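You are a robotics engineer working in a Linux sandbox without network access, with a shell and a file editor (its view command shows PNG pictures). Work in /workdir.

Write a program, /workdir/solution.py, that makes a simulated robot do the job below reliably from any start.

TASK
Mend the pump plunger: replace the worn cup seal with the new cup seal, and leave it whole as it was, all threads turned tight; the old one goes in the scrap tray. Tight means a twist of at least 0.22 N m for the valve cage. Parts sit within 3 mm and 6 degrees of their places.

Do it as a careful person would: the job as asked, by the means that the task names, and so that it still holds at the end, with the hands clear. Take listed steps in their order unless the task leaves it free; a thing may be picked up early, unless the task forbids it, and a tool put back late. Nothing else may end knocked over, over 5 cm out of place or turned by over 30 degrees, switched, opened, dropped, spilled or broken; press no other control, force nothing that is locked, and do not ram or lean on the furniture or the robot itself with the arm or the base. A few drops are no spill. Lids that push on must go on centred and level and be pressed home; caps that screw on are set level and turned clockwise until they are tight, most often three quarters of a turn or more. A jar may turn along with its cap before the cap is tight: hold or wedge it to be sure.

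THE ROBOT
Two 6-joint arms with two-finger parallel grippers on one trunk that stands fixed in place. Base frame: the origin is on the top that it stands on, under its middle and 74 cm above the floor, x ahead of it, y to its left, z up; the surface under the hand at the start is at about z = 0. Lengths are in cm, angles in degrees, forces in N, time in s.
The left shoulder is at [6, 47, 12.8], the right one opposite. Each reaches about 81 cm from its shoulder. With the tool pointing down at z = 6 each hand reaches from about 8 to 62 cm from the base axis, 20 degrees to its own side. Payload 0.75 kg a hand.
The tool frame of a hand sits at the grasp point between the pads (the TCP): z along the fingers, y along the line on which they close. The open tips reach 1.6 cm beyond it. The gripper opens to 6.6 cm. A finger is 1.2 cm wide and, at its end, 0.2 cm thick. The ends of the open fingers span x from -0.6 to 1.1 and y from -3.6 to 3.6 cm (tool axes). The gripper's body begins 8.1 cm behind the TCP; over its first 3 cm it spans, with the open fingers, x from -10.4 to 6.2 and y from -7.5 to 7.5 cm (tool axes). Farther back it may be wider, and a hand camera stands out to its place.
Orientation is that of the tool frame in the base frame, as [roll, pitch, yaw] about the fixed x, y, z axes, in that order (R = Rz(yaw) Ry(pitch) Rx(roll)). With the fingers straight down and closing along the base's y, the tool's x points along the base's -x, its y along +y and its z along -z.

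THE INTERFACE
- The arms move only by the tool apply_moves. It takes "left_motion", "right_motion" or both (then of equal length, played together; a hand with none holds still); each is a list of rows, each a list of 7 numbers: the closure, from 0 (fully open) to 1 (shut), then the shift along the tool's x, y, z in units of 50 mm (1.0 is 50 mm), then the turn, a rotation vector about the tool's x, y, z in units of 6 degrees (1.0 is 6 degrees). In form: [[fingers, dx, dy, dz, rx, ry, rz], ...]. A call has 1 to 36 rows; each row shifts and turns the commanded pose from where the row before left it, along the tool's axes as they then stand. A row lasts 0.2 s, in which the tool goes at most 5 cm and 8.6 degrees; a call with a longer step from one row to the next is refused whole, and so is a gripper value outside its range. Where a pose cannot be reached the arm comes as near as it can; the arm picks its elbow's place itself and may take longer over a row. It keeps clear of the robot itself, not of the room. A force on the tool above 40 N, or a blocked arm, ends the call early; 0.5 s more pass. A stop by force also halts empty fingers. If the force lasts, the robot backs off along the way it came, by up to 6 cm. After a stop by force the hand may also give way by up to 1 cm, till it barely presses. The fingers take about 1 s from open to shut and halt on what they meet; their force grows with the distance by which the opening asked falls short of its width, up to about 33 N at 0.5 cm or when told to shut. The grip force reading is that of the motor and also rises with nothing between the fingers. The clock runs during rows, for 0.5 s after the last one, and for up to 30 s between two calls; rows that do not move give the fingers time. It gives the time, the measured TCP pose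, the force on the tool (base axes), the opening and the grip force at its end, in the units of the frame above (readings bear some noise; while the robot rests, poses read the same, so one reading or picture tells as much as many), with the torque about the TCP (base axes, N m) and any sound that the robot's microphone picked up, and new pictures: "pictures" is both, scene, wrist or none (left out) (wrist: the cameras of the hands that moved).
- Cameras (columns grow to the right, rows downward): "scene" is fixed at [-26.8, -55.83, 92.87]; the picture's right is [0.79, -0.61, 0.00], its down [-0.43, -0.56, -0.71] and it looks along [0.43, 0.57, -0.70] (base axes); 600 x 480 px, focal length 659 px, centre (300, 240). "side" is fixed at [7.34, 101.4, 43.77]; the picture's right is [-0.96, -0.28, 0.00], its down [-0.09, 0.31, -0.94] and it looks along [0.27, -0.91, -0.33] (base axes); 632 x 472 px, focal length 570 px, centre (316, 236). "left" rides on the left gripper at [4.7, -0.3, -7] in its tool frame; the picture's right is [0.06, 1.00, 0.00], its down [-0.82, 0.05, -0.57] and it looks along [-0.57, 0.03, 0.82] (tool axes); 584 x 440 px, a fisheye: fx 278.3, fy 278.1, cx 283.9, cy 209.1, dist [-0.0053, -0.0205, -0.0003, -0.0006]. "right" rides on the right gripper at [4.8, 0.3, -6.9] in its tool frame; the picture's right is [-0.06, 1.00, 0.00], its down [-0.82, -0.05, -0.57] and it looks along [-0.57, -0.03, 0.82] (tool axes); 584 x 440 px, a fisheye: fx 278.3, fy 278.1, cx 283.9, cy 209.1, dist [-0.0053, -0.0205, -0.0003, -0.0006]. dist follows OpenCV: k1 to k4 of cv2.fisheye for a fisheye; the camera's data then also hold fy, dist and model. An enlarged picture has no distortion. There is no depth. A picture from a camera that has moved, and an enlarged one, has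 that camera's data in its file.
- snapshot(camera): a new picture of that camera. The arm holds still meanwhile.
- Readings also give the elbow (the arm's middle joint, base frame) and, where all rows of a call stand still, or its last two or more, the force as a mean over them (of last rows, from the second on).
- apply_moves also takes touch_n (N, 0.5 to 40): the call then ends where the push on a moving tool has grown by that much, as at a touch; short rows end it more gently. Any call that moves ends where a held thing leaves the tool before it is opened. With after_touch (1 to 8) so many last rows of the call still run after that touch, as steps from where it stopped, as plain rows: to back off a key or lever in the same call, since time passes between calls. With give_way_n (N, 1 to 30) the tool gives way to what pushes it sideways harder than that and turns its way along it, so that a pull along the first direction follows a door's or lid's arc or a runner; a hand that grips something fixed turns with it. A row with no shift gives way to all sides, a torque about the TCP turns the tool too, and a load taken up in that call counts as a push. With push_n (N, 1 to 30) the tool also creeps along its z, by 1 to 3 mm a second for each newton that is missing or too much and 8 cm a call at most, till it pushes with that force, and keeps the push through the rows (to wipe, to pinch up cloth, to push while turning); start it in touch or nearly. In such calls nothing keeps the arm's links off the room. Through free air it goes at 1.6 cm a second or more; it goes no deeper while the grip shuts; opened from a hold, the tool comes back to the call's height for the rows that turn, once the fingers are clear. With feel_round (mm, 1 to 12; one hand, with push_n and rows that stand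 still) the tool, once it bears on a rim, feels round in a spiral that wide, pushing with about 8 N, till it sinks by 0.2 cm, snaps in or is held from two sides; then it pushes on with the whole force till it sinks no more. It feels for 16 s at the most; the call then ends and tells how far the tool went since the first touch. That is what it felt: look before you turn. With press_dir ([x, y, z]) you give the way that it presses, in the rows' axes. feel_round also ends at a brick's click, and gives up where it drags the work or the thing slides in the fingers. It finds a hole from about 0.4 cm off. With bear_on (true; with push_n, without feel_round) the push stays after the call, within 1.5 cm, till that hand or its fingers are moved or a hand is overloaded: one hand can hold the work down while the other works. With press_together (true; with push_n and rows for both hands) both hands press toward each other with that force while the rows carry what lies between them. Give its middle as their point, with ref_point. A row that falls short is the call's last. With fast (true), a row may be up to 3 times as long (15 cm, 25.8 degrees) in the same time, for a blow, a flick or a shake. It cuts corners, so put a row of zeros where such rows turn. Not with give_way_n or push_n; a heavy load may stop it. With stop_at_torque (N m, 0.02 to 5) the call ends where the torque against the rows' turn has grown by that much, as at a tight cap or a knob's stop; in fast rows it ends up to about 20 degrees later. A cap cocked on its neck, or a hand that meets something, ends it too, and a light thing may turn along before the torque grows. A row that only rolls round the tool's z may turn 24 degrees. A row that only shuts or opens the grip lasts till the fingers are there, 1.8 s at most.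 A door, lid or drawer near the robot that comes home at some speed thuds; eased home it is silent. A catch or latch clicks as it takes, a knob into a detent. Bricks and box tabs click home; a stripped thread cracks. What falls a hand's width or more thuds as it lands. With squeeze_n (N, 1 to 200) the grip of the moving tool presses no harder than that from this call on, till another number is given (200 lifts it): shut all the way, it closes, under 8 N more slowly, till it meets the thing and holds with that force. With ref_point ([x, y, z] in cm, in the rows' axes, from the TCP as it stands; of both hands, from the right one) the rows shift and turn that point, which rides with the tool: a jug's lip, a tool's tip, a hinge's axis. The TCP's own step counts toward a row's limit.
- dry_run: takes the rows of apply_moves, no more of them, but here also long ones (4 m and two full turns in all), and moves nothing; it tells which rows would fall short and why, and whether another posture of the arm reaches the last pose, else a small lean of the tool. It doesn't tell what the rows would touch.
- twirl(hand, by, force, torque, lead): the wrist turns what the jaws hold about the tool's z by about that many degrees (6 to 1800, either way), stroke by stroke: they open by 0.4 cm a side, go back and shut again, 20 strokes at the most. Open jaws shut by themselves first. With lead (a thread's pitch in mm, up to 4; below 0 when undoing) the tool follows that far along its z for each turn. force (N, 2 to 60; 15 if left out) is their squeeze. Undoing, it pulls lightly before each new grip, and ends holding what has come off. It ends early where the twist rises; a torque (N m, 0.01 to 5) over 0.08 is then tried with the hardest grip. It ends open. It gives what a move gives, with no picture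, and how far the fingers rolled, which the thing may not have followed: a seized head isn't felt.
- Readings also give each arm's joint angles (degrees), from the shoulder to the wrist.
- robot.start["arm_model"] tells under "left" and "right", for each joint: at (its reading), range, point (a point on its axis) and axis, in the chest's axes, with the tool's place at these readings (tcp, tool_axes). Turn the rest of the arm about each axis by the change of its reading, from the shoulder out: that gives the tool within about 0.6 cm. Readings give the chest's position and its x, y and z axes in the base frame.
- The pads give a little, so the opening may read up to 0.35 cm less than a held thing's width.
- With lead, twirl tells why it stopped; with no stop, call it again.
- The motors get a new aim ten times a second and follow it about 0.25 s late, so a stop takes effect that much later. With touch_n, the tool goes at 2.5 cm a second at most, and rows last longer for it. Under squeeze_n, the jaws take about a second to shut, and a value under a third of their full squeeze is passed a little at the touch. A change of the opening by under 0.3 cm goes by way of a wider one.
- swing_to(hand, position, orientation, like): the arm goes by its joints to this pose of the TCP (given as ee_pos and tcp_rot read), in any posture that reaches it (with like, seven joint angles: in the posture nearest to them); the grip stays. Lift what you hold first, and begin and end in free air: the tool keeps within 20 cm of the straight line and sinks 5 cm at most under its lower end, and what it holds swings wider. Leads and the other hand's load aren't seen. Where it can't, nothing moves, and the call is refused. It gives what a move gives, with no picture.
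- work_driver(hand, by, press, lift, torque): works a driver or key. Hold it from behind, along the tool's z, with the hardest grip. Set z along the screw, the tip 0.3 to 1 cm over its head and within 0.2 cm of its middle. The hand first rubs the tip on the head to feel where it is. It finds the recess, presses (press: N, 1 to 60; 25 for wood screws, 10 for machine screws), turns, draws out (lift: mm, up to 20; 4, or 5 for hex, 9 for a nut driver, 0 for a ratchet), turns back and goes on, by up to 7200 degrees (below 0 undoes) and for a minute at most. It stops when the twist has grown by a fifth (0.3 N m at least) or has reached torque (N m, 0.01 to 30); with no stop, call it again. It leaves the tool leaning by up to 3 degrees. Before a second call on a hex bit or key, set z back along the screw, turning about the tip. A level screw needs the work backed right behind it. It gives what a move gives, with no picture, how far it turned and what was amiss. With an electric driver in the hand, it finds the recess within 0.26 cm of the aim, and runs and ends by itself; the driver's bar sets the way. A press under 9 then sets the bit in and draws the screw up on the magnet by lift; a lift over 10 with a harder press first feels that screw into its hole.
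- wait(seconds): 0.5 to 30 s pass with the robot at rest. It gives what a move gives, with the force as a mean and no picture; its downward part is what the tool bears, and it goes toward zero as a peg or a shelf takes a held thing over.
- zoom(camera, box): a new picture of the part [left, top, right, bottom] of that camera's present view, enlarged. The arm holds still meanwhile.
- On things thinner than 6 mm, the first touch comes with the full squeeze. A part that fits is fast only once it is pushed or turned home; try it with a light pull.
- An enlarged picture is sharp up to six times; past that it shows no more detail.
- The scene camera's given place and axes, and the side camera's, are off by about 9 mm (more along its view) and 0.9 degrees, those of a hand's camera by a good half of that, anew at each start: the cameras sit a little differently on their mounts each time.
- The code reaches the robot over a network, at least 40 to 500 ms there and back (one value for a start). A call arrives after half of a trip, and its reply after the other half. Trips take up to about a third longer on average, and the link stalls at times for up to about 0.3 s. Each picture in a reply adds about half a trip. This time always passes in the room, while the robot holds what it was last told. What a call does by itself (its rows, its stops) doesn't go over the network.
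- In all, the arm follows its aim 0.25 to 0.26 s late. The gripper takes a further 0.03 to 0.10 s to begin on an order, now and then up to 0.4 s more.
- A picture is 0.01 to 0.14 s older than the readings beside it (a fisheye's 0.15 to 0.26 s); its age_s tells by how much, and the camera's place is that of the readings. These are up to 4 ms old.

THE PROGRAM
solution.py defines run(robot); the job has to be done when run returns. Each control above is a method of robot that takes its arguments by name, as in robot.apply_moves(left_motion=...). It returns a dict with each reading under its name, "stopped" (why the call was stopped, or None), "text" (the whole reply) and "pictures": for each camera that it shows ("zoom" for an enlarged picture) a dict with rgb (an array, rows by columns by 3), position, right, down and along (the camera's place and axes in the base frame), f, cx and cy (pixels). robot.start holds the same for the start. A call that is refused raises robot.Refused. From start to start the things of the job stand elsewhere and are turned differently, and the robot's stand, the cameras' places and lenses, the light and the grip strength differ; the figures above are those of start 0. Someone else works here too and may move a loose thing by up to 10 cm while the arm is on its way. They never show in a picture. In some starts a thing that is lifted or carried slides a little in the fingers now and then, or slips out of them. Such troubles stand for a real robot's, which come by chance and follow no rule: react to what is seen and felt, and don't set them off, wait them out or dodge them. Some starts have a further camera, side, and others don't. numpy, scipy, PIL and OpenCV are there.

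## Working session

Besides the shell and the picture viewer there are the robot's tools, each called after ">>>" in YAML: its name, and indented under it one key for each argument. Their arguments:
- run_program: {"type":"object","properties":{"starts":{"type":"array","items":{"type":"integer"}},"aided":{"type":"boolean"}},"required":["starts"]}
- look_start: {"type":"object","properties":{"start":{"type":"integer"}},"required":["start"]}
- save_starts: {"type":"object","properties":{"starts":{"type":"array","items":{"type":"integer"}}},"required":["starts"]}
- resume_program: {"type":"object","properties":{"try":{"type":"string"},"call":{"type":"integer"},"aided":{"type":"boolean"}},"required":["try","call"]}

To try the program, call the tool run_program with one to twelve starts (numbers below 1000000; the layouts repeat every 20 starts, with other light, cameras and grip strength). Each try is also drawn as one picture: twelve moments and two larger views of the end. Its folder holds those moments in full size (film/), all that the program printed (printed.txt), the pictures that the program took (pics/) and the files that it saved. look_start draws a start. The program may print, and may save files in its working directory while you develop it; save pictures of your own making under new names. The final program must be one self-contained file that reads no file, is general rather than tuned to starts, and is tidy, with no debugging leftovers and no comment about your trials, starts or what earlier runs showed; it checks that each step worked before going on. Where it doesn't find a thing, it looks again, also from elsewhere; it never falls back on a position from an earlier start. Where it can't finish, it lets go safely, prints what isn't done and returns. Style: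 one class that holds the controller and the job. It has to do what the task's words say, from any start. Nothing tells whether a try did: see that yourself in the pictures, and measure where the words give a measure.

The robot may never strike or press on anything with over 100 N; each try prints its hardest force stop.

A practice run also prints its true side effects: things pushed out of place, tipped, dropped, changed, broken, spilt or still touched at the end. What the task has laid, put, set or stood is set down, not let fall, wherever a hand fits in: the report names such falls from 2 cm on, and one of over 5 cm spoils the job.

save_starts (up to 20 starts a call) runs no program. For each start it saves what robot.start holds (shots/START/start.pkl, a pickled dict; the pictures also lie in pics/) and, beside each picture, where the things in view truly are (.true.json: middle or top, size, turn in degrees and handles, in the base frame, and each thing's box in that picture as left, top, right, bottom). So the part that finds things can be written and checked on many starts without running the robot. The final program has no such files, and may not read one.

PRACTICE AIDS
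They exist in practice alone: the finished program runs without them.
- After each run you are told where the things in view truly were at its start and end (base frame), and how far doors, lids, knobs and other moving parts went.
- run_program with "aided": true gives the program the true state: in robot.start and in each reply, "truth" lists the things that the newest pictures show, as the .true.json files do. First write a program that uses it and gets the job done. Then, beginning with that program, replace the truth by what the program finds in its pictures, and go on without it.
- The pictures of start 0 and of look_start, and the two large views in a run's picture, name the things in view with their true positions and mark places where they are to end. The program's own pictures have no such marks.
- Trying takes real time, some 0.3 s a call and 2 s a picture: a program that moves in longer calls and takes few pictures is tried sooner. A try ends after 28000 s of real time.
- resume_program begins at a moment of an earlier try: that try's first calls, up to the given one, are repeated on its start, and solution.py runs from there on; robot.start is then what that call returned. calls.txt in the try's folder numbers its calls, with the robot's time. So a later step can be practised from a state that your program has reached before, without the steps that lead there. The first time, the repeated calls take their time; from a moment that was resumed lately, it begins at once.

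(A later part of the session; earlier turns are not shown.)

```bash
cd /workdir; ls; wc -l src/*.py; cat tools/final.sh tools/build.sh; cat src/a_head.py
```

```text
__pycache__
pics
runs
shots
solution.py
src
start0
tools
  233 src/a_head.py
   73 src/b_move.py
  264 src/c_see.py
   62 src/collect.py
  155 src/d_parts.py
   94 src/dev.py
   28 src/drop.py
  152 src/e_room.py
   37 src/exp1.py
   70 src/exp2.py
   86 src/exp3.py
   11 src/exp4.py
  196 src/f_handle.py
    4 src/full.py
  145 src/g_job.py
 1610 total
#!/bin/sh
cd /workdir; (cat src/[a-h]_*.py; printf '\n\ndef run(robot):\n    PlungerRepair(robot).run()\n') > solution.py; python3 -m py_compile solution.py
#!/bin/sh
cd /workdir; cat src/[a-h]_*.py src/dev.py "$@" > solution.py; python3 -m py_compile solution.py
"""Replaces the worn cup seal of the pump plunger. Lengths are in cm."""
from functools import partial

import cv2
import numpy as np
from scipy.ndimage import gaussian_filter, gaussian_filter1d, maximum_filter
from scipy.spatial.distance import cdist
from scipy.spatial.transform import Rotation


class PlungerRepair:
    HANDS = ("left", "right")
    JOINTS = [0, 1, 3, 4, 5, 6]
    UP = np.array([0, 0, 1.0])
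    CORNERS = np.array([[1, 1, 1], [-1, 1, 1], [-1, -1, 1], [1, -1, 1]])

    # The gripper: tips beyond the TCP, middle of the pads, widest opening, and the opening asked in a grip.
    TIP, PAD, SPAN, SHUT = 1.6, 0.3, 6.6, 2.3
    WRIST, STRETCH = 20.0, 60.2
    # How far the gripper stands out from its axis at each height above its tips.
    BULK = np.array([[0, 7, 8, 40], [3.6, 7, 10.6, 11]])
    # The height taken for whatever may stand where the table has not been seen.
    TALLEST = 27

    # Expected spread of an arm's errors: joint offsets, sag, camera shift, camera turn, base shift.
    ARM_SPREAD = np.r_[np.radians([2, 1.5, 1.5, 4, 3, 3, .015, .015]), [.8] * 3, np.radians([.4] * 3), [.15] * 3]
    PLATE_SPREAD = np.array([5, 5, .15, .3])

    # Lightness, yellowness and greenness of each material, measured from the table's.
    COLOURS = {"wood": (0, 0, 0), "brass": (-.6, .46, .33), "grey": (-.2, -.42, -.12), "blue": (-.9, -1.5, -.2),
               "brown": (-.9, .03, -.18), "red": (-.9, .5, -.95), "green": (-.8, -.48, .44), "black": (-1.7, -.26, -.08)}

    # Each part: its section (radius, height), the corners of it that show as edges, its colour,
    # its width between the jaws, and the height above its foot of the fingertips or, in a leaning grip, of the pads.
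    SEAL = {"section": [(1.18, .1), (2.42, 0), (2.525, 1.4), (2, .49), (1.18, .49)], "edges": [0, 1, 2, 4],
            "colour": "blue", "width": 5.02, "tips": .35, "waist": 1.0}
    PARTS = {
        "new seal": SEAL,
        "sound seal": SEAL,
        "worn seal": dict(SEAL, colour="brown"),
        "spacer": {"section": [(1.15, .16), (1.3, 0), (1.89, 0), (1.89, 1.58), (2.3, 1.58), (2.3, 2.6), (1.155, 2.6)],
                   "edges": [1, 2, 4, 5, 6], "colour": "brass", "width": 4.6, "tips": 1.4, "waist": 2.0},
        "pressure ring": {"section": [(1.15, .16), (1.9, 0), (1.9, 2), (1.15, 1.84)],
                          "edges": [0, 1, 2, 3], "colour": "grey", "width": 3.8, "tips": 1.25, "waist": 1.0},
        "valve cage": {"section": [(1.1, .1), (1.9, 0), (1.9, 1.4), (1.15, 1.4), (1.15, 4.45), (1.9, 4.45), (1.9, 4.95),
                                   (1.45, 4.95), (1.45, 7.1), (.6, 7.1), (.6, 4.45), (1.1, 4.45)],
                       "edges": [1, 2, 5, 6, 9], "colour": "brass", "width": 2.92, "tips": 5.5, "waist": 6.2}}
    CAGE = "valve cage"
    SEATS = (3.8, 4.2, 6.8, 7.2, 9.2)
    STEM_TOP, CAGE_TOP, HEX = 12.0, 16.3, 1.7
    THREAD, PITCH = 0.8, 0.2
    PLATE, TRAY, TRAY_FLOOR = np.array([4.484, 6.488, .66]), np.array([6.5, 5.0, 2.8]), 0.4
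    # The twist to be read at the wrist, whose own friction shows in it, for a cage tight beyond 0.22 N m.
    TIGHT = 0.42

    def __init__(self, robot):
        self.robot = robot
        self.state = robot.start
        self.arms = {h: self.build_arm(h) for h in self.HANDS}
        self.aim = {h: self.read(h) for h in self.HANDS}
        self.grip = {h: 0.0 for h in self.HANDS}
        self.error = {h: np.zeros(17) for h in self.HANDS}
        self.mount = {h: np.linalg.inv(self.read(h)) @ self.camera_pose(robot.start["pictures"][h]) for h in self.HANDS}
        self.wood = {}
        self.sightings = []
        self.skyline = np.full(self.grid(0).shape[:2], self.TALLEST, np.uint8)
        self.plate = self.tray = self.pose()
        self.seat = {}
        self.place = {}
        self.held = {}
        self.working = None
        self.doing = "looking over the table"

    # ---- geometry ----

    @staticmethod
    def turn(vector):
        return cv2.Rodrigues(np.asarray(vector, float))[0]

    @staticmethod
    def turn_vector(matrix):
        return Rotation.from_matrix(matrix).as_rotvec()

    @staticmethod
    def pose(position=(0, 0, 0), axes=np.eye(3)):
        pose = np.eye(4)
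        pose[:3, :3], pose[:3, 3] = axes, position
        return pose

    @staticmethod
    def carry(pose, points):
        return np.asarray(points) @ pose[:3, :3].T + pose[:3, 3]

    def nudged(self, pose, shift=(0, 0, 0), turn=(0, 0, 0)):
        """The pose shifted, and turned about its own origin, in base axes."""
        return self.pose(pose[:3, 3] + shift, self.turn(turn) @ pose[:3, :3])

    def gap(self, goal, pose):
        """The shift and turn, in base axes, that take pose to goal."""
        return np.r_[goal[:3, 3] - pose[:3, 3], self.turn_vector(goal[:3, :3] @ pose[:3, :3].T)]

    # ---- arm model ----

    def build_arm(self, hand):
        model = self.robot.start["arm_model"][hand]
        chest = self.pose(self.robot.start["chest position"], np.transpose(self.robot.start["chest axes"]))
        axes = np.array(model["axis"])[self.JOINTS] @ chest[:3, :3].T
        tool = Rotation.from_matrix(np.transpose(model["tool_axes"])).as_matrix()
        return {"at": np.radians(model["at"])[self.JOINTS],
                "range": np.radians(model["range"])[self.JOINTS],
                "points": self.carry(chest, np.array(model["point"])[self.JOINTS]),
                "axes": axes / np.linalg.norm(axes, axis=1)[:, None],
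                "tool": chest @ self.pose(model["tcp"], tool)}

    def forward(self, hand, angles):
        """The tool's pose at these joint angles, and its Jacobian."""
        arm, chain, axes, points = self.arms[hand], np.eye(4), [], []
        for axis, point, angle in zip(arm["axes"], arm["points"], angles - arm["at"]):
            axes.append(chain[:3, :3] @ axis)
            points.append(self.carry(chain, point))
            turn = self.turn(axis * angle)
            chain = chain @ self.pose(point - turn @ point, turn)
        tool = chain @ arm["tool"]
        return tool, np.vstack([np.cross(axes, tool[:3, 3] - points).T, np.transpose(axes)])

    def inverse(self, hand, pose):
        """The joint angles, elbow up, that bring the tool to or near this pose."""
        angles, pose = self.arms[hand]["at"].copy(), self.in_reach(hand, pose, 0)
        weight = np.repeat([1, 20], 3)
        for _ in range(40):
            tool, jacobian = self.forward(hand, angles)
            jacobian = jacobian * weight[:, None]
            miss = self.gap(pose, tool) * weight
            if np.abs(miss).max() < 1e-3:
                break
            if abs(miss[3:] @ tool[:3, 2]) > 10:
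                angles[5] += miss[3:] @ jacobian[3:, 5] / 400
                continue
            step = np.linalg.solve(jacobian.T @ jacobian + .05 * np.eye(6), jacobian.T @ miss)
            angles += step * min(1, .4 / np.abs(step).max())
            angles[2] = max(angles[2], np.radians(13))
        angles[5] = (angles[5] + np.pi) % (2 * np.pi) - np.pi
        return angles

    def joint_errors(self, hand, angles):
        """How the offsets and the sag under the arm's weight show in each joint (6 x 8)."""
        levers = self.forward(hand, angles)[1][2]
        sag = np.zeros((6, 2))
        sag[1, 0], sag[2, 1] = levers[1] + 45, levers[2] + 29
        return np.hstack([np.eye(6), sag])

    def read(self, hand):
        axes = Rotation.from_euler("xyz", self.state[hand + "_tcp_rot"], degrees=True).as_matrix()
        return self.pose(self.state[hand + "_ee_pos"], axes)

    def corrected(self, hand, pose, sign=1):
        """The true pose for a read one, or with sign -1 the read pose for a true one."""
        angles = self.inverse(hand, pose)
        offset = self.joint_errors(hand, angles) @ self.error[hand][:8]
        change = self.forward(hand, angles + sign * offset)[0] @ np.linalg.inv(self.forward(hand, angles)[0])
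        return self.nudged(change @ pose, sign * self.error[hand][14:])

    def tool(self, hand):
        return self.corrected(hand, self.read(hand))

    def true_mount(self, hand):
        return self.nudged(self.mount[hand], self.error[hand][8:11], self.error[hand][11:14])

    def shoulder(self, hand):
        return self.arms[hand]["points"][1]

    def outward(self, hand, position):
        """The level direction from the shoulder to a position."""
        way = np.r_[np.asarray(position)[:2] - self.shoulder(hand)[:2], 0]
        return way / np.linalg.norm(way)

    def downward(self, hand, position, twist=0.0):
        """The tool pointing down, its camera toward the shoulder, then turned anticlockwise by twist degrees."""
        x = self.turn([0, 0, np.radians(twist)]) @ -self.outward(hand, position)
        return self.pose(position, np.column_stack([x, np.cross([0, 0, -1], x), [0, 0, -1]]))

    def twist(self, hand, pose):
        """A pose's turn about the vertical, in degrees, as downward() takes it."""
        back = -self.outward(hand, pose[:3, 3])
        return np.degrees(np.arctan2(np.cross(back, pose[:3, 0])[2], back @ pose[:3, 0]))

    def distance(self, hand, position):
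        return np.linalg.norm(np.asarray(position)[..., :2] - self.shoulder(hand)[:2], axis=-1)

    def nearest(self, position):
        return min(self.HANDS, key=lambda hand: self.distance(hand, position))

    def other(self, hand):
        return self.HANDS[hand == "left"]

    def in_reach(self, hand, pose, spare=.9):
        """The pose, drawn in toward the shoulder if the wrist cannot get out that far."""
        wrist = self.carry(pose, -self.WRIST * self.UP)
        most = np.sqrt((self.STRETCH - spare) ** 2 - (wrist - self.shoulder(hand))[2] ** 2)
        return self.nudged(pose, -self.outward(hand, wrist) * max(self.distance(hand, wrist) - most, 0))

    def calibrate(self):
        """Fits both arms' errors and the base plate's pose to all sightings of the plate and the fingertips."""
        spread = np.r_[self.ARM_SPREAD, self.ARM_SPREAD, self.PLATE_SPREAD]
        for _ in range(4):
            values = np.r_[self.error["left"], self.error["right"], 0, 0, self.plate[2, 3], 0]
            normal, slope = np.diag(spread ** -2.0), values / spread ** 2
            for hand, angles, seen, weight in self.sightings:
                mount, error = self.true_mount(hand), self.error[hand]
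                rows = np.zeros((6, len(spread)))
                own = rows[:, 17 * self.HANDS.index(hand):][:, :17]
                tool = expected = np.eye(4)
                if angles is not None:
                    errors = self.joint_errors(hand, angles)
                    tool, jacobian = self.forward(hand, angles + errors @ error[:8])
                    expected = self.nudged(self.plate, -error[14:])
                found = tool @ mount @ seen
                if angles is not None:
                    jacobian[:3] += np.cross(jacobian[3:].T, found[:3, 3] - tool[:3, 3]).T
                    own[:, :8], own[:3, 14:] = jacobian @ errors, np.eye(3)
                    rows[[0, 1, 2, 5], [34, 35, 36, 37]] = -1
                own[:3, 8:11] = own[3:, 11:14] = tool[:3, :3]
                own[:3, 11:14] = np.cross(tool[:3, :3].T, found[:3, 3] - (tool @ mount)[:3, 3]).T
                miss = self.gap(found, expected)
                trust = weight / (1 + miss @ weight @ miss / 400) ** .5
                normal += rows.T @ trust @ rows
                slope += rows.T @ trust @ miss
            step = -np.linalg.solve(normal, slope)
            self.error = {"left": self.error["left"] + step[:17], "right": self.error["right"] + step[17:34]}
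            self.plate = self.nudged(self.plate, step[34:37], [0, 0, step[37]])
            if np.abs(step / spread).max() < .02:
                break
```

```bash
cd /workdir; cat src/b_move.py src/c_see.py
```

```text
    # ---- motion ----

    def row(self, hand, aim):
        """The row that takes the commanded pose to aim."""
        step = np.linalg.inv(self.aim[hand]) @ aim
        self.aim[hand] = aim
        return [float(v) for v in (self.grip[hand], *step[:3, 3] / 5, *np.degrees(self.turn_vector(step[:3, :3])) / 6)]

    def send(self, hand, aims, **options):
        """Plays commanded poses, one a row; False if the robot stopped early."""
        for first in range(0, len(aims), 36):
            rows = [self.row(hand, aim) for aim in aims[first:first + 36]]
            self.state = self.robot.apply_moves(**{hand + "_motion": rows}, **options)
            if self.state["stopped"]:
                self.aim[hand] = self.read(hand)
                return False
        return True

    def line(self, hand, start, end, pace):
        """Poses on a straight line, pace cm a row, the wrist turning within its range."""
        first, last = self.inverse(hand, start), self.inverse(hand, end)

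        def axes(part):
            return self.forward(hand, first + (last - first) * part)[0][:3, :3]

        swing = 6 * max(np.linalg.norm(self.turn_vector(axes(k / 6).T @ axes((k + 1) / 6))) for k in range(6))
        count = int(max(np.linalg.norm(end[:3, 3] - start[:3, 3]) / pace, np.degrees(swing) / 7)) + 1
        rest = np.array([self.turn_vector(start[:3, :3] @ axes(0).T), self.turn_vector(end[:3, :3] @ axes(1).T)])
        return [self.pose(start[:3, 3] * (1 - part) + end[:3, 3] * part, self.turn([1 - part, part] @ rest) @ axes(part))
                for part in np.arange(1, count + 1) / count]

    def friction(self, hand, angles):
        """By how much each joint's command must lead to move it down or up its scale."""
        lever = -self.forward(hand, angles)[1][2, 1]
        return np.radians([[-.1, -.55 - .022 * lever, -.35, -.1, -.2, -.1], [.05, .25, .25, .15, .15, .1]])

    def go(self, hand, *goals, pace=2.5):
        """Moves through true poses; the command leads each joint by its friction."""
        path = [self.read(hand)]
        for goal in goals:
            path += self.line(hand, path[-1], self.corrected(hand, self.in_reach(hand, goal), -1), pace)
        angles = [self.inverse(hand, pose) for pose in path]
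        lead, aims = self.inverse(hand, self.aim[hand]) - angles[0], [self.aim[hand]]
        for before, after in zip(angles, angles[1:]):
            step, band = after - before, self.friction(hand, after)
            inside = np.clip(lead, *band)
            fading = np.exp(-np.degrees(np.abs(step)) / np.where((lead - inside) * step > 0, 3, .3))
            lead = np.clip(inside + [1, 4, 1, 1, 1, 1] * step, *band) + (lead - inside) * fading
            aim = self.forward(hand, after + lead)[0]
            short = (np.linalg.norm(self.gap(aim, aims[-1]).reshape(2, 3), axis=1) < [4.9, np.radians(8.4)]).all()
            aims += [aim] if short else self.line(hand, aims[-1], aim, 4)
        return self.send(hand, aims[1:] + aims[-1:])

    def settle(self, hand, goal, across=.1, along=.2, tries=6):
        """Works the tool through the joints' friction to a true pose."""
        for _ in range(tries):
            lack = self.gap(goal, self.tool(hand))
            if np.hypot(*lack[:2]) < across and abs(lack[2]) < along and np.degrees(np.linalg.norm(lack[3:])) < 1.2:
                return True
            self.go(hand, goal, pace=1.0)
        return False

    def roll(self, hand, degrees, rise=0.0, pace=23.0, **options):
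        """Turns the tool about its own axis, anticlockwise as seen from behind it."""
        count = int(abs(degrees) / pace) + 1
        start = self.aim[hand]
        return self.send(hand, [start @ self.pose([0, 0, -rise * part], self.turn([0, 0, -np.radians(degrees) * part]))
                                for part in np.arange(1, count + 1) / count], **options)

    def set_fingers(self, hand, opening, **options):
        self.grip[hand] = float(np.clip(1 - opening / self.SPAN, 0, 1))
        return self.send(hand, [self.aim[hand]] * 2, **options)

    # ---- cameras ----

    def camera_pose(self, picture):
        axes = np.column_stack([picture["right"], picture["down"], picture["along"]])
        return self.pose(picture["position"], Rotation.from_matrix(axes).as_matrix())

    def posed(self, view):
        """The view with the true poses of its hand and camera."""
        tool = self.corrected(view["hand"], view["read"])
        return dict(view, tool=tool, pose=tool @ self.true_mount(view["hand"]))

    def view(self, hand, picture):
        """A picture with its camera's pose and, for each pixel, its tones and the material it is most like."""
        image = picture["rgb"].astype(np.float32)
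        tones = np.log(cv2.GaussianBlur(image, (0, 0), .8) + 8) @ np.float32([[1 / 3, 1, -1], [1 / 3, 0, 2], [1 / 3, -1, -1]])
        if hand not in self.wood:
            self.wood[hand] = np.median(tones[(tones > [4.2, .22, 0]).all(2)], 0)
        tones -= self.wood[hand]
        unlike = [(tones - np.float32(colour)) ** 2 @ np.float32([.12, 1, 5]) for colour in self.COLOURS.values()]
        return self.posed(dict(picture, hand=hand, image=image, tones=tones * np.float32([45, 70, 50]), material=np.uint8(np.argmin(unlike, 0)),
                               read=self.camera_pose(picture) @ np.linalg.inv(self.mount[hand]), opening=self.state[hand + "_opening"]))

    def look(self, hand):
        return self.view(hand, self.robot.snapshot(camera=hand)["pictures"][hand])

    def look_at(self, hand, points, margin=12):
        """An enlarged picture of these points from a hand's camera."""
        lens = dict(self.robot.start["pictures"][hand], pose=self.tool(hand) @ self.true_mount(hand))
        pixels, size = self.project(lens, np.asarray(points)), np.array(lens["rgb"].shape[1::-1])
        low = np.clip(pixels.min(0) - margin, 0, size - 60)
        high = np.clip(pixels.max(0) + margin, low + 60, size)
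        return self.view(hand, self.robot.zoom(camera=hand, box=[int(v) for v in (*low, *high)])["pictures"]["zoom"])

    @staticmethod
    def scale(view, pose):
        """Pixels per cm at a pose."""
        return view["f"] / max((pose - view["pose"])[:3, 3] @ view["pose"][:3, 2], 1)

    def toned(self, view, pose):
        """The view with its tones for an image, no finer than 30 pixels a cm at this pose."""
        factor = min(30 / self.scale(view, pose), 1)
        resized = {key: cv2.resize(view[key], None, fx=factor, fy=factor, interpolation=way) for key, way in
                   (("rgb", cv2.INTER_AREA), ("tones", cv2.INTER_AREA), ("material", cv2.INTER_NEAREST))}
        return dict(view, **resized, **{key: view[key] * factor for key in ("f", "fy", "cx", "cy") if key in view}, image=resized["tones"])

    @staticmethod
    def project(view, points):
        local = (points - view["pose"][:3, 3]) @ view["pose"][:3, :3]
        if view.get("model") == "fisheye":
            radius = np.hypot(local[..., 0], local[..., 1]) + 1e-9
            angle = np.minimum(np.arctan2(radius, local[..., 2]), 1.4)
            scale = angle * np.polyval([*view["dist"][::-1], 1], angle ** 2) / radius
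        else:
            scale = 1 / np.maximum(local[..., 2], 1e-3)
        return local[..., :2] * scale[..., None] * [view["f"], view.get("fy", view["f"])] + [view["cx"] - .5, view["cy"] - .5]

    @staticmethod
    def sample(image, pixels):
        pixels = np.clip(pixels, -9, 9999).astype(np.float32)
        return cv2.remap(image, pixels[..., 0], pixels[..., 1], cv2.INTER_LINEAR, borderMode=cv2.BORDER_REPLICATE)

    @staticmethod
    def framed(view, pixels, margin=3):
        return ((pixels > margin) & (pixels < np.array(view["rgb"].shape[1::-1]) - 1 - margin)).all(-1)

    def coloured(self, view, *colours):
        return np.isin(view["material"], [list(self.COLOURS).index(colour) for colour in colours]).astype(np.uint8)

    @staticmethod
    def grid(height, step=1.0):
        """Points all over the work area at one height."""
        x, y = np.meshgrid(np.arange(-6, 66, step), np.arange(-52, 52.1, step), indexing="ij")
        return np.dstack([x, y, np.full_like(x, height)])

    def seen_through(self, view, mask, points):
        """The mask's value in the direction of each point; nought outside the picture."""
        pixels = self.project(view, points)
        return self.sample(mask.astype(np.float32), pixels) * self.framed(view, pixels)

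    def patches(self, view, colour, radius, height):
        """The middles of patches of this colour and about this size that lie on the table, the best first."""
        points = self.grid(height, .4)
        own = self.seen_through(view, self.coloured(view, colour), points)
        wood = self.seen_through(view, self.coloured(view, "wood", "red", "green"), points)
        inner = gaussian_filter(own, .7 * radius / .4)
        score = (inner - gaussian_filter(own, 1.6 * radius / .4)) * gaussian_filter(wood, 1.6 * radius / .4) ** 2
        peaks = (inner == maximum_filter(inner, int(radius / .4) | 1)) & (score > .02)
        return points[peaks][np.argsort(-score[peaks])]

    def footprint(self, view, colour, box, least=.42):
        """The pose of a box of this colour (half length, half width, height) on the table, or None if none shows."""
        solid = np.float32(self.coloured(view, colour)) - self.coloured(view, "wood")
        points = self.grid(0, .25)
        solid = np.minimum(*(self.seen_through(view, solid, points + height * self.UP) for height in (0, box[2])))
        near, best = np.mgrid[-40:41, -40:41].transpose(1, 2, 0) * .25, None
        for yaw in np.radians(range(-90, 90, 4)):
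            outside = (np.abs(near @ self.turn(yaw * self.UP)[:2, :2]) - box[:2]).max(2)
            kernel = np.clip(-8 * outside, -1, 1) * (outside < 1.3)
            _, score, _, (column, row) = cv2.minMaxLoc(cv2.filter2D(solid, -1, kernel / np.abs(kernel).sum()))
            if score > least:
                best, least = self.pose(points[row, column], self.turn(yaw * self.UP)), score
        return best

    # ---- outlines: rows of point, direction along the edge, and the colour that fades across it ----

    @staticmethod
    def polygon(corners, count, colour=(0, 0, 0), closed=True):
        corners = np.asarray(corners, float)
        sides = (np.roll(corners, -1, 0) - corners)[:len(corners) - (not closed)]
        parts = np.arange(1, count + 1) / (count + 1)
        points = (corners[:len(sides), None] + sides[:, None] * parts[:, None]).reshape(-1, 3)
        return np.hstack([points, np.repeat(sides, count, 0), np.tile(colour, (len(points), 1))])

    @staticmethod
    def circle(radius, height, count):
        angles = np.arange(count) * 2 * np.pi / count
        return np.column_stack([radius * np.cos(angles), radius * np.sin(angles), np.full(count, height)])

    @staticmethod
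    def hidden(points, eye, cylinders):
        """Which points lie behind upright cylinders (radius, foot, top) about the origin."""
        ray, result = eye - points, np.zeros(len(points), bool)
        nearest = -(points[:, :2] * ray[:, :2]).sum(1) / (ray[:, :2] ** 2).sum(1)
        for radius, foot, top in cylinders:
            enter, leave = np.sort(np.clip((np.array([[foot], [top]]) - points[:, 2]) / (ray[:, 2] + 1e-9), 0, 1), 0)
            passing = points[:, :2] + np.clip(nearest, enter, leave)[:, None] * ray[:, :2]
            result |= (np.linalg.norm(passing, axis=1) < radius) & (leave > enter)
        return result

    def behind_fingers(self, view, points):
        """Which points the fingers hide from their own camera."""
        into_tool = np.linalg.inv(view["tool"])
        eye, points = self.carry(into_tool, view["pose"][:3, 3]), self.carry(into_tool, points)
        back = np.arange(-.1, 7, .1)
        part = (self.TIP - back - eye[2]) / np.maximum(points[:, 2:] - eye[2], .1)
        x, y = eye[0] + part * (points[:, :1] - eye[0]), eye[1] + part * (points[:, 1:2] - eye[1])
        depth = np.abs(y) - view["opening"] / 2
        return ((part < 1) & (depth > -.08) & (depth < .25 + .48 * back)
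                & (x > -.25 - .33 * back) & (x < .98 + .2 * back)).any(1)

    def behind_hand(self, view, points):
        """Which points the fingers, or the part in them, hide."""
        result = self.behind_fingers(view, points)
        if view["hand"] in self.held:
            name, hold = self.held[view["hand"]]
            into_part = np.linalg.inv(view["tool"] @ hold)
            radius, height = self.size(name)
            result |= self.hidden(self.carry(into_part, points), self.carry(into_part, view["pose"][:3, 3]), [(radius + .15, -.1, height)])
        return result

    def finger_outline(self, opening):
        edges = []
        for side in (1, -1):
            front, back = np.array([.86, opening / 2, self.TIP]), np.array([-.14, opening / 2, self.TIP])
            outer = front + [0, .134, 0]
            for line in ((outer + [.25, .6, -1.3], outer), (front, back), (back, back + [-.52, .133, -1.6])):
                edges.append(self.polygon((np.array(line) * [1, side, 1])[::side], 10, (-1, 0, 0), closed=False))
        return np.vstack(edges)

    def plate_outline(self):
        edges = [self.polygon(self.CORNERS * self.PLATE, 30, (-.92, 1, 0))]
        for x in (-3, 3):
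            for y in (-5, 5):
                edges.append(self.polygon(self.circle(.707, 1.31, 6) + [x, y, 0], 2, (1, 0, 0)))
        return np.vstack(edges)

    def edge_normals(self, view, pose, edges):
        pixels = self.project(view, self.carry(pose, edges[:, :3]))
        along = self.project(view, self.carry(pose, edges[:, :3] + 1e-3 * edges[:, 3:6])) - pixels
        return pixels, along[:, ::-1] * [-1, 1] / (np.linalg.norm(along, axis=1)[:, None] + 1e-12)

    def find_edges(self, image, pixels, normals, colours, reach):
        """For each pixel the offset along its normal to the best edge within reach, and that edge's strength."""
        offsets = np.arange(-reach - 3, reach + 3.1, .5)
        profile = self.sample(image, pixels[:, None] + normals[:, None] * offsets[:, None])
        fading = -2 * gaussian_filter1d(profile, 1.8, axis=1, order=1)
        strength = np.where(colours.any(1)[:, None], (fading * colours[:, None]).sum(2), np.linalg.norm(fading, axis=2))
        before, middle, after = strength[:, 5:-7], strength[:, 6:-6], strength[:, 7:-5]
        peaks = np.where((middle >= before) & (middle >= after), middle, 0)
        best = np.arange(len(pixels)), (peaks / (1 + (offsets[6:-6] / reach) ** 2)).argmax(1)
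        fine = (before[best] - after[best]) / (4 * (before[best] - 2 * middle[best] + after[best]) - 1e-9)
        return offsets[6:-6][best[1]] + np.clip(fine, -.5, .5), peaks[best]

    def fit(self, view, outline, pose, stiffness, reaches):
        """Fits a thing's pose so that its outline (a function of the pose) lies on the picture's edges.

        Gives the pose, its information matrix and the share of the outline that was found."""
        guess, information, share = pose, np.zeros((6, 6)), 0.0
        for reach in reaches:
            edges = outline(pose)
            edges = edges[self.framed(view, self.project(view, self.carry(pose, edges[:, :3])))]
            if len(edges) < 12:
                return pose, information, 0.0
            pixels, normals = self.edge_normals(view, pose, edges)
            offsets, strength = self.find_edges(view["image"], pixels, normals, edges[:, 6:], reach)
            found = strength > 2
            if found.sum() < 12:
                return pose, information, 0.0
            edges, normals = edges[found], normals[found]
            targets = (pixels[found] * normals).sum(1) + offsets[found]
            for floor in (reach / 2, reach / 4, .5, .5):
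                points = self.carry(pose, edges[:, :3])
                across = (self.project(view, points + np.eye(4, 3)[:, None] * 1e-3) * normals).sum(2)
                miss, slope = across[3] - targets, (across[:3] - across[3]).T * 1e3
                rows = np.hstack([slope, np.cross(points - pose[:3, 3], slope)])
                weight = 1 / (max(floor, 1.5 * np.median(np.abs(miss))) ** 2 + miss ** 2)
                information = rows.T @ (rows * weight[:, None])
                step = np.linalg.solve(information + stiffness, stiffness @ self.gap(guess, pose) - rows.T @ (weight * miss))
                pose = self.nudged(pose, step[:3], step[3:])
            share = (np.abs(miss) < 1.3).sum() / len(found)
        return pose, information, share

    def levelled(self, pose, height):
        """The pose stood upright at this height."""
        return self.pose([*pose[:2, 3], height], self.turn(self.UP * np.arctan2(pose[1, 0], pose[0, 0])))

    @staticmethod
    def stiffness(cm, degrees):
        return np.diag(np.r_[np.broadcast_to(cm, 3), np.radians(np.broadcast_to(degrees, 3))] ** -2.0)

    # ---- calibration ----

    def record(self, hand, view, angles, pose, information):
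        spread = 4 * np.linalg.inv(information + self.stiffness(10, 30)) + np.linalg.inv(self.stiffness(.025, .06))
        self.sightings.append((hand, angles, np.linalg.inv(view["pose"]) @ pose, np.linalg.inv(spread)))
        self.calibrate()

    def sight_fingers(self, hand):
        """Finds the fingertips in their own camera, which tells where that camera sits."""
        edges = self.finger_outline(self.state[hand + "_opening"])
        view = dict(self.look_at(hand, self.carry(self.tool(hand), edges[:, :3]), 45), pose=self.true_mount(hand))
        fits = [self.fit(view, lambda _: edges, self.pose([x, y, 0]), self.stiffness(1, .4), (50, 25, 12, 6, 3))
                for x in (-.8, 0, .8) for y in (-.8, 0, .8)]
        pose, information, share = max(fits, key=lambda fit: fit[2])
        if share > .6:
            self.record(hand, view, None, pose, information)
        return share > .6

    def sight_plate(self, hand, guess):
        """Finds the base plate in a hand's camera, near a guess, and refines the calibration by it."""
        edges = self.plate_outline()
        stack = [(2.7, 3.2, 8.3), (2.0, 8.3, self.CAGE_TOP)]
        view = self.look_at(hand, self.carry(guess, edges[:, :3]), 16)

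        def outline(pose):
            eye = self.carry(np.linalg.inv(pose), view["pose"][:3, 3])
            return edges[~self.hidden(edges[:, :3], eye, stack) & ~self.behind_hand(view, self.carry(pose, edges[:, :3]))]

        fits = [self.fit(view, outline, guess, self.stiffness(1, 3), (*wide, 12, 6, 3, 3)) for wide in ((), (40, 24))]
        pose, information, share = max(fits, key=lambda fit: fit[2])
        if share < .7 or len(outline(pose)) < 50:
            return False
        if all(angles is None for _, angles, _, _ in self.sightings):
            self.plate = self.levelled(pose, 0)
        self.record(hand, view, self.inverse(hand, view["read"]), pose, information)
        return True

    def spot_plate(self, view):
        """Looks for the base plate in a wide view just taken, and sights it."""
        guess = self.footprint(view, "green", self.PLATE)
        if guess is not None and guess[:3, 0] @ self.plate[:3, 0] < 0:
            guess = self.nudged(guess, turn=np.pi * self.UP)
        return guess is not None and self.sight_plate(view["hand"], guess)
```

```bash
cd /workdir; cat src/d_parts.py src/e_room.py
```

```text
    # ---- seeing the parts and the tray ----

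    def size(self, name):
        """A part's radius and height."""
        return np.max(self.PARTS[name]["section"], 0)

    def hull(self, name, pose):
        """Points all round a part."""
        return self.carry(pose, np.vstack([self.circle(radius, height, 12) for radius, height in self.PARTS[name]["section"]]))

    def on_stem(self, pose):
        return np.linalg.norm((pose - self.plate)[:2, 3]) < .8 and pose[2, 2] > .9 and pose[2, 3] < self.STEM_TOP

    def in_sight(self, view, name, pose, points, behind=-.1):
        """Which of a part's own points show past the stem, the fingers and the part itself, taken from so far behind them."""
        section = np.round(np.multiply(self.PARTS[name]["section"], 50) + [0, 10]).astype(np.int32)
        solid = cv2.erode(cv2.fillPoly(np.zeros((400, 150), np.uint8), [section], 1), np.ones((3, 3)))
        rays = self.carry(np.linalg.inv(pose), view["pose"][:3, 3]) - points
        passed = points[:, None] + (rays / np.linalg.norm(rays, axis=1)[:, None])[:, None] * np.arange(-behind, 5, .1)[:, None]
        rows = np.clip(passed[..., 2] * 50 + 10.5, 0, 399).astype(int)
        columns = np.minimum(np.hypot(passed[..., 0], passed[..., 1]) * 50 + .5, 149).astype(int)
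        points, foot = self.carry(pose, points), self.plate[:3, 3]
        behind_stem = self.hidden(points - foot, view["pose"][:3, 3] - foot, [(1.03, self.SEATS[0], self.STEM_TOP - .3)])
        return ~(solid[rows, columns].any(1) | behind_stem | self.behind_fingers(view, points))

    def part_outline(self, view, name, pose):
        """The edges of a part that show in this view."""
        section, eye = np.array(self.PARTS[name]["section"]), self.carry(np.linalg.inv(pose), view["pose"][:3, 3])
        rings = np.vstack([self.circle(radius, height, int(18 * radius)) for radius, height in section[self.PARTS[name]["edges"]]])
        edges = [np.hstack([rings, np.cross(self.UP, rings), np.zeros_like(rings)])]
        if name == self.CAGE:
            edges.append(self.polygon(self.circle(self.HEX, self.size(name)[1], 6), 8))
        for low, high in zip(section, section[1:]):
            if min(low[0], high[0]) > 1.8 and high[1] > low[1] + .5 and np.hypot(*eye[:2]) > 3 * low[0]:
                for side in (1, -1):
                    angle = np.arctan2(eye[1], eye[0]) + side * np.arccos(low[0] / np.hypot(*eye[:2]))
                    ends = [[radius * np.cos(angle), radius * np.sin(angle), height] for radius, height in (low, high)]
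                    edges.append(self.polygon(ends, 3, closed=False))
        edges = np.vstack(edges)
        # Rubber shows no sharp inner edges, so a seal is fitted by its silhouette alone.
        return edges[self.in_sight(view, name, pose, edges[:, :3], 5 if "seal" in name else -.1)]

    def colour_share(self, view, name, pose, shifts=((0, 0, 0),)):
        """How much of a part's visible surface has its colour, for each of these shifts of it."""
        section = np.pad(self.PARTS[name]["section"], ((0, 0), (0, 1)))
        points = np.vstack([self.circle(radius, height, 16) for radius, height in self.polygon(section, 2)[:, :2]])
        shown = self.in_sight(view, name, pose, points) & self.framed(view, self.project(view, self.carry(pose, points)))
        pixels = self.project(view, self.carry(pose, points)[:, None] + shifts)
        return shown @ self.sample(np.float32(self.coloured(view, self.PARTS[name]["colour"])), pixels) / max(shown.sum(), 1)

    def align(self, view, name, pose, span):
        """The pose shifted across the view, by up to span cm, to where the part meets the most edges and its colour."""
        edges = self.part_outline(view, name, pose)
        if len(edges) < 12:
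            return pose
        step = max(span * self.scale(view, pose) / 14, 1.2)
        shifts = np.mgrid[-14:15, -14:15].reshape(2, -1).T * span / 14 @ view["pose"][:3, :2].T
        tried = self.project(view, self.carry(pose, edges[:, :3])[:, None] + shifts)
        image, across = cv2.GaussianBlur(view["image"], (0, 0), step / 2), self.edge_normals(view, pose, edges)[1][:, None] * step
        strength = np.linalg.norm(self.sample(image, tried - across) - self.sample(image, tried + across), axis=2)
        return self.nudged(pose, shifts[(np.tanh(strength / 14).mean(0) + self.colour_share(view, name, pose, shifts)).argmax()])

    def shading(self, view, name, pose):
        eye = self.carry(np.linalg.inv(pose), view["pose"][:3, 3])
        spokes = np.array([self.circle(radius, self.size(name)[1] * (eye[2] > 0), 24) for radius in np.arange(1.6, 2.4, .1)])
        pixels = self.project(view, self.carry(pose, spokes))
        whole = self.sample(self.coloured(view, self.PARTS[name]["colour"]), pixels).all(0)
        return eye[2] / np.linalg.norm(eye), np.median(np.ptp(self.sample(view["tones"], pixels)[:, whole, 0], axis=0)) if whole.any() else -1, whole.mean()

    def fit_part(self, view, name, guesses, stiffness, enough=2.0, span=1.0):
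        """The best fit of a part from these guesses, or None if none has its edges and its colour."""
        outline, view = partial(self.part_outline, view, name), self.toned(view, guesses[0])
        if "seal" in name:
            view["image"] = view["image"] * np.float32([.2, 1, 2])
        best, least = None, .55
        self.tried = []
        for guess in guesses:
            pose, _, share = self.fit(view, outline, self.align(view, name, guess, span), stiffness, (7, 4, 3, 2))
            self.tried.append((pose, share, self.colour_share(view, name, pose), len(outline(pose)), self.shading(view, name, pose)))
            if share > least and self.colour_share(view, name, pose) > .25:
                best, least = pose, share
            if least > enough:
                break
        return best

    def resting_poses(self, view, name, middle):
        """The ways in which a part seen in the direction of this point may stand, lie or lean on the table."""
        radius, height = self.size(name)
        eye, poses = view["pose"][:3, 3], []
        for tilt in np.radians([0, 180, 90, 75, 15, 165, 105, 35, 55, 145, 125]):
            for yaw in np.linspace(0, 2 * np.pi, int(20 * np.sin(tilt) + 1.5), endpoint=False):
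                for spin in (0, .35, .7) if name == self.CAGE else (0,):
                    axes = Rotation.from_euler("zyz", [spin, tilt, yaw]).as_matrix()
                    level = radius * np.sin(tilt) + height / 2 * abs(np.cos(tilt))
                    centre = eye + (middle - eye) * (eye[2] - level) / (eye[2] - middle[2])
                    poses.append(self.pose(centre - axes[:, 2] * height / 2, axes))
        return poses

    def spot_part(self, hand, name):
        """Looks over the table for a part from where the hand is; True if it was found."""
        radius, height = self.size(name)
        colour = self.PARTS[name]["colour"]
        wide = self.look(hand)
        self.carve(wide)
        spots = list(self.patches(wide, colour, radius + .3, min(height, 3) * .6)[:6])
        if name in self.place:
            spots.sort(key=lambda spot: np.linalg.norm(spot[:2] - self.place[name][:2, 3]) > 4)
        alike = [self.carry(pose, self.UP * self.size(other)[1] / 2) for other, pose in self.place.items()
                 if other != name and self.PARTS[other]["colour"] == colour]
        for spot in spots:
            ray = spot - wide["pose"][:3, 3]
            if any(np.linalg.norm(np.cross(middle - spot, ray)) < 1.8 * np.linalg.norm(ray) for middle in alike):
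                continue
            view = self.look_at(hand, spot + self.circle(1.5 + max(radius, height * .7), 0, 8), 6)
            pose = self.fit_part(view, name, self.resting_poses(view, name, spot), self.stiffness([1, 1, .4], [5, 5, 15]), .9)
            if pose is not None and not self.on_stem(pose):
                self.place[name] = pose
                return True
        return False

    def check_part(self, hand, name, *guesses):
        """Looks whether a part is at one of these poses, and notes just where it is."""
        view = self.look_at(hand, np.vstack([self.hull(name, guess) for guess in guesses]), 25)
        pose = self.fit_part(view, name, guesses, self.stiffness(.3, [1.5, 1.5, 10]), .85)
        if pose is None or min(np.linalg.norm((pose - guess)[:3, 3]) for guess in guesses) > 1:
            return False
        self.place[name] = pose
        return True

    def holds(self, hand):
        return hand in self.held and self.state[hand + "_opening"] > self.SHUT + .25

    def check_hold(self, hand):
        """Measures how the part sits in the fingers; False if it has left them."""
        if self.holds(hand):
            name, hold = self.held[hand]
            view = self.look_at(hand, self.hull(name, self.tool(hand) @ hold), 35)
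            spins = [self.pose(axes=self.turn(self.UP * yaw)) for yaw in ((0, .35, -.35) if name == self.CAGE else (0,))]
            slides = [self.pose()] + [self.pose([0, 0, .4], self.turn([0, pitch, 0])) for pitch in (0, .2, -.2, .4, -.4)]
            guesses = [view["tool"] @ slide @ hold @ spin for spin in spins for slide in slides]
            pose = self.fit_part(view, name, guesses, self.stiffness(.4, 4), .8)
            if pose is not None:
                self.held[hand] = name, np.linalg.inv(view["tool"]) @ pose
            self.state = self.robot.wait(seconds=.5)
        return self.holds(hand)

    def spot_tray(self, view, least=.7):
        found = self.footprint(view, "red", self.TRAY, least)
        self.tray = self.tray if found is None else found
        return found is not None

    def in_tray(self, name):
        middle = self.carry(np.linalg.inv(self.tray) @ self.place[name], self.UP * self.size(name)[1] / 2)
        return (np.abs(middle) < self.TRAY - [2, 2, .6]).all()

    # ---- room to move: obstacles are posts of x, y and height ----

    def carve(self, view):
        """Lowers the skyline to what a camera saw the table through."""
        table = cv2.morphologyEx(1 - self.coloured(view, "grey", "brown", "black"), cv2.MORPH_OPEN, np.ones((3, 3)))
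        _, labels, stats, _ = cv2.connectedComponentsWithStats(table, connectivity=4)
        table = cv2.morphologyEx(table & (stats[labels, cv2.CC_STAT_AREA] > 4000), cv2.MORPH_CLOSE, np.ones((17, 17)))
        for level in (0, 3, 6, 9, 13, 17, 22):
            self.skyline[(self.seen_through(view, table, self.grid(level)) > .5) & (self.skyline > level)] = level

    def obstacles(self, but=None):
        fixtures = self.grid(0)
        fixtures[..., 2] = cv2.morphologyEx(self.skyline, cv2.MORPH_OPEN, np.ones((3, 3)))
        plunger = np.vstack([self.plate_outline()[::2, :3], self.circle(3.5, 2.4, 24), self.circle(1, self.STEM_TOP, 8)])
        rim = self.polygon(self.CORNERS * (self.TRAY - [.2, .2, 0]), 20)[:, :3]
        trunk = self.circle(4.5, self.TALLEST, 28)
        posts = [fixtures[fixtures[..., 2] > 0], trunk, self.carry(self.plate, plunger), self.carry(self.tray, rim)]
        return np.vstack(posts + [self.hull(name, pose) for name, pose in self.place.items() if name != but])

    def free_spots(self, *hands):
        """Places on the table with room for a part and within these hands' reach, the handiest first."""
        spots = self.grid(0).reshape(-1, 3)
        spots = spots[(spots[:, 0] > 8) & (np.abs(spots[:, 1]) < 40)]
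        for hand in hands:
            spots = spots[np.abs(self.distance(hand, spots) - 39.5) < 16.5]
        posts = self.obstacles()
        room = (cdist(spots[:, :2], posts[:, :2]) - np.interp(posts[:, 2], *self.BULK)).min(1)
        room[(np.abs(self.carry(np.linalg.inv(self.tray), spots)) < self.TRAY).all(1)] = -9
        far = np.linalg.norm(spots - self.plate[:3, 3], axis=1) + .5 * np.maximum(self.distance(hands[0], spots), 42)
        return spots[np.argsort(far - 8 * np.minimum(room, 3))]

    def finger_points(self):
        return np.array([[x + lean * back, side * (self.SPAN / 2 + thick * (.2 + .48 * back)), self.TIP - back]
                         for back in range(9) for x, lean in ((-.15, -.33), (.9, .2)) for side in (1, -1) for thick in (0, 1)])

    @staticmethod
    def body_points():
        body = [[x, y, z] for x in np.linspace(-10.4, 6.2, 13) for y in np.linspace(-7.5, 7.5, 11) for z in (-7.8, -14, -21)
                if (abs(y) < 3.1) + (abs(x) < 4) > (z < -15)]
        return np.array(body + [[x, y, -6] for x in (4.5, 6) for y in (-1.5, 0, 1.5)])

    def clearance(self, tool, posts):
        """How near the open gripper comes to the posts or the table as it comes down to this pose."""
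        body = self.carry(tool, self.body_points())
        points = np.vstack([self.carry(tool, self.finger_points()), body])
        over = np.maximum(points[:, 2:] - posts[:, 2], 0)
        return min(np.hypot(cdist(points[:, :2], posts[:, :2]), over).min(), body[:, 2].min())

    def travel(self, hand, goal):
        """Moves, by the lowest arc that clears everything on the way, to a pose or to clear air above it."""
        start, posts = self.tool(hand), self.obstacles()
        path = np.array([start] + self.line(hand, start, goal, 2.0))
        points = np.vstack([self.finger_points(), self.body_points()] + [self.hull(*self.held[hand]) for _ in self.held.keys() & {hand}])
        heights = []
        for pose in path:
            placed = self.carry(pose, points)
            over, post = np.nonzero(cdist(placed[:, :2], posts[:, :2]) < 2)
            heights.append(pose[2, 3] + (np.r_[posts[post, 2] - placed[over, 2], -placed[:, 2]] + 1.5).max())
        heights = np.maximum(maximum_filter(heights, 3), path[:, 2, 3])
        for _ in range(len(path) ** 2):
            heights[1:-1] = np.maximum(heights[1:-1], (heights[:-2] + heights[2:]) / 2)
        path[:, 2, 3] = heights
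        return self.go(hand, *path[int(heights[0] < start[2, 3] + .3):], pace=3.0)

    def hover(self, hand, position, twist=0.0):
        return self.travel(hand, self.in_reach(hand, self.downward(hand, position, twist)))

    def own_side(self, hand, position):
        """A position given for the left hand, mirrored for the right."""
        return np.multiply(position, [1, np.sign(self.shoulder(hand)[1]), 1])

    def withdraw(self, hand):
        if not any(self.hover(hand, self.own_side(hand, [22, 33, 33])) for _ in range(3)):
            raise RuntimeError(f"the {hand} arm is held up")

    def use(self, hand):
        """Gives the middle of the table to this hand."""
        if self.working == self.other(hand):
            self.withdraw(self.working)
        self.working = hand

    # ---- searching ----

    def search(self, spot, hands, what):
        """Looks from one place after another until spot(hand) finds the thing."""
        for x, y, twist in ((20, 18, 0), (24, 4, 0), (33, 20, 0), (22, 14, 100), (22, 14, -100), (16, 34, 0), (30, 38, 0), (6, 22, 0)):
            for hand in hands:
                self.use(hand)
                self.hover(hand, self.own_side(hand, [x, y, 31]), twist)
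                if spot(hand):
                    return
        raise RuntimeError(f"the {what} is nowhere to be seen")

    def calibrate_hand(self, hand):
        """Views the fingertips and the base plate in several postures; gives wide views taken on the way."""
        views = [self.look(hand)]
        self.search(lambda _: self.sight_fingers(hand) and self.spot_plate(self.look(hand)), [hand], "plunger's base plate")
        views.append(self.look(hand))
        above = self.plate[:3, 3] - 3 * self.outward(hand, self.plate[:3, 3])
        for height, twist in ((30, 0), (23, 110), (None, -110)):
            if height:
                self.go(hand, self.downward(hand, above + height * self.UP))
            self.roll(hand, twist - self.twist(hand, self.tool(hand)))
            views.append(self.look(hand))
            self.spot_plate(views[-1])
        self.roll(hand, 110)
        self.set_fingers(hand, 4.6)
        self.sight_fingers(hand)
        self.set_fingers(hand, self.SPAN)
        return views

    def survey(self):
        """Calibrates both arms and finds the plunger, its worn seal, the tray, the new seal and the free room."""
        for hand in self.HANDS:
            self.withdraw(hand)
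        views = [view for hand in self.HANDS[::-1] for view in self.calibrate_hand(hand)]
        views, blue = [self.posed(view) for view in views], np.zeros(2)
        for view in views:
            self.carve(view)
            toward = (view["pose"] - self.plate)[:3, 3] * [1, 1, 0]
            walls = self.plate[:3, 3] + 2.5 * toward / np.linalg.norm(toward) + np.outer(np.add(self.SEATS[:3:2], .6), self.UP)
            blue += self.seen_through(view, self.coloured(view, "blue"), walls[None])[0]
        lower, upper = ("worn seal", "sound seal")[::1 if blue[0] <= blue[1] else -1]
        self.seat = dict(zip((lower, "spacer", upper, "pressure ring", self.CAGE), self.SEATS))
        self.place = {name: self.nudged(self.plate, seat * self.UP) for name, seat in self.seat.items()}
        hands = [self.working, self.other(self.working)]
        if not any(self.spot_tray(view) for view in views):
            self.search(lambda hand: self.spot_tray(self.look(hand)), hands, "scrap tray")
        self.search(lambda hand: self.spot_part(hand, "new seal"), hands, "new seal")

    def look_down_stem(self, name):
        """Whether a part sits on the stem, and if so how high."""
        hand = self.nearest(self.plate[:3, 3])
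        self.use(hand)
        if name == self.CAGE:
            top, poses = self.CAGE_TOP + self.THREAD, [(rise, yaw) for rise in (0, self.THREAD) for yaw in (0, .35, -.35)]
        else:
            top, poses = self.STEM_TOP + 1, [(rise, 0) for rise in np.arange(0, self.STEM_TOP - .5 - self.seat[name], 1.2)]
        self.hover(hand, self.plate[:3, 3] + (top + 3) * self.UP)
        return self.check_part(hand, name, *[self.nudged(self.plate, (self.seat[name] + rise) * self.UP, yaw * self.UP) for rise, yaw in poses])

    def find(self, name):
        """Finds a part around where it was last seen, else anywhere on the table."""
        last = self.place[name][:3, 3]
        if np.linalg.norm(last[:2] - self.plate[:2, 3]) < 2.5 and self.look_down_stem(name):
            return
        hand = self.working if self.distance(self.working, last) < 56 else self.nearest(last)
        self.use(hand)
        self.hover(hand, np.r_[last[:2], 22] - 6 * self.outward(hand, last))
        if not self.spot_part(hand, name):
            self.search(lambda looking: self.spot_part(looking, name), [hand, self.other(hand)], name)
```

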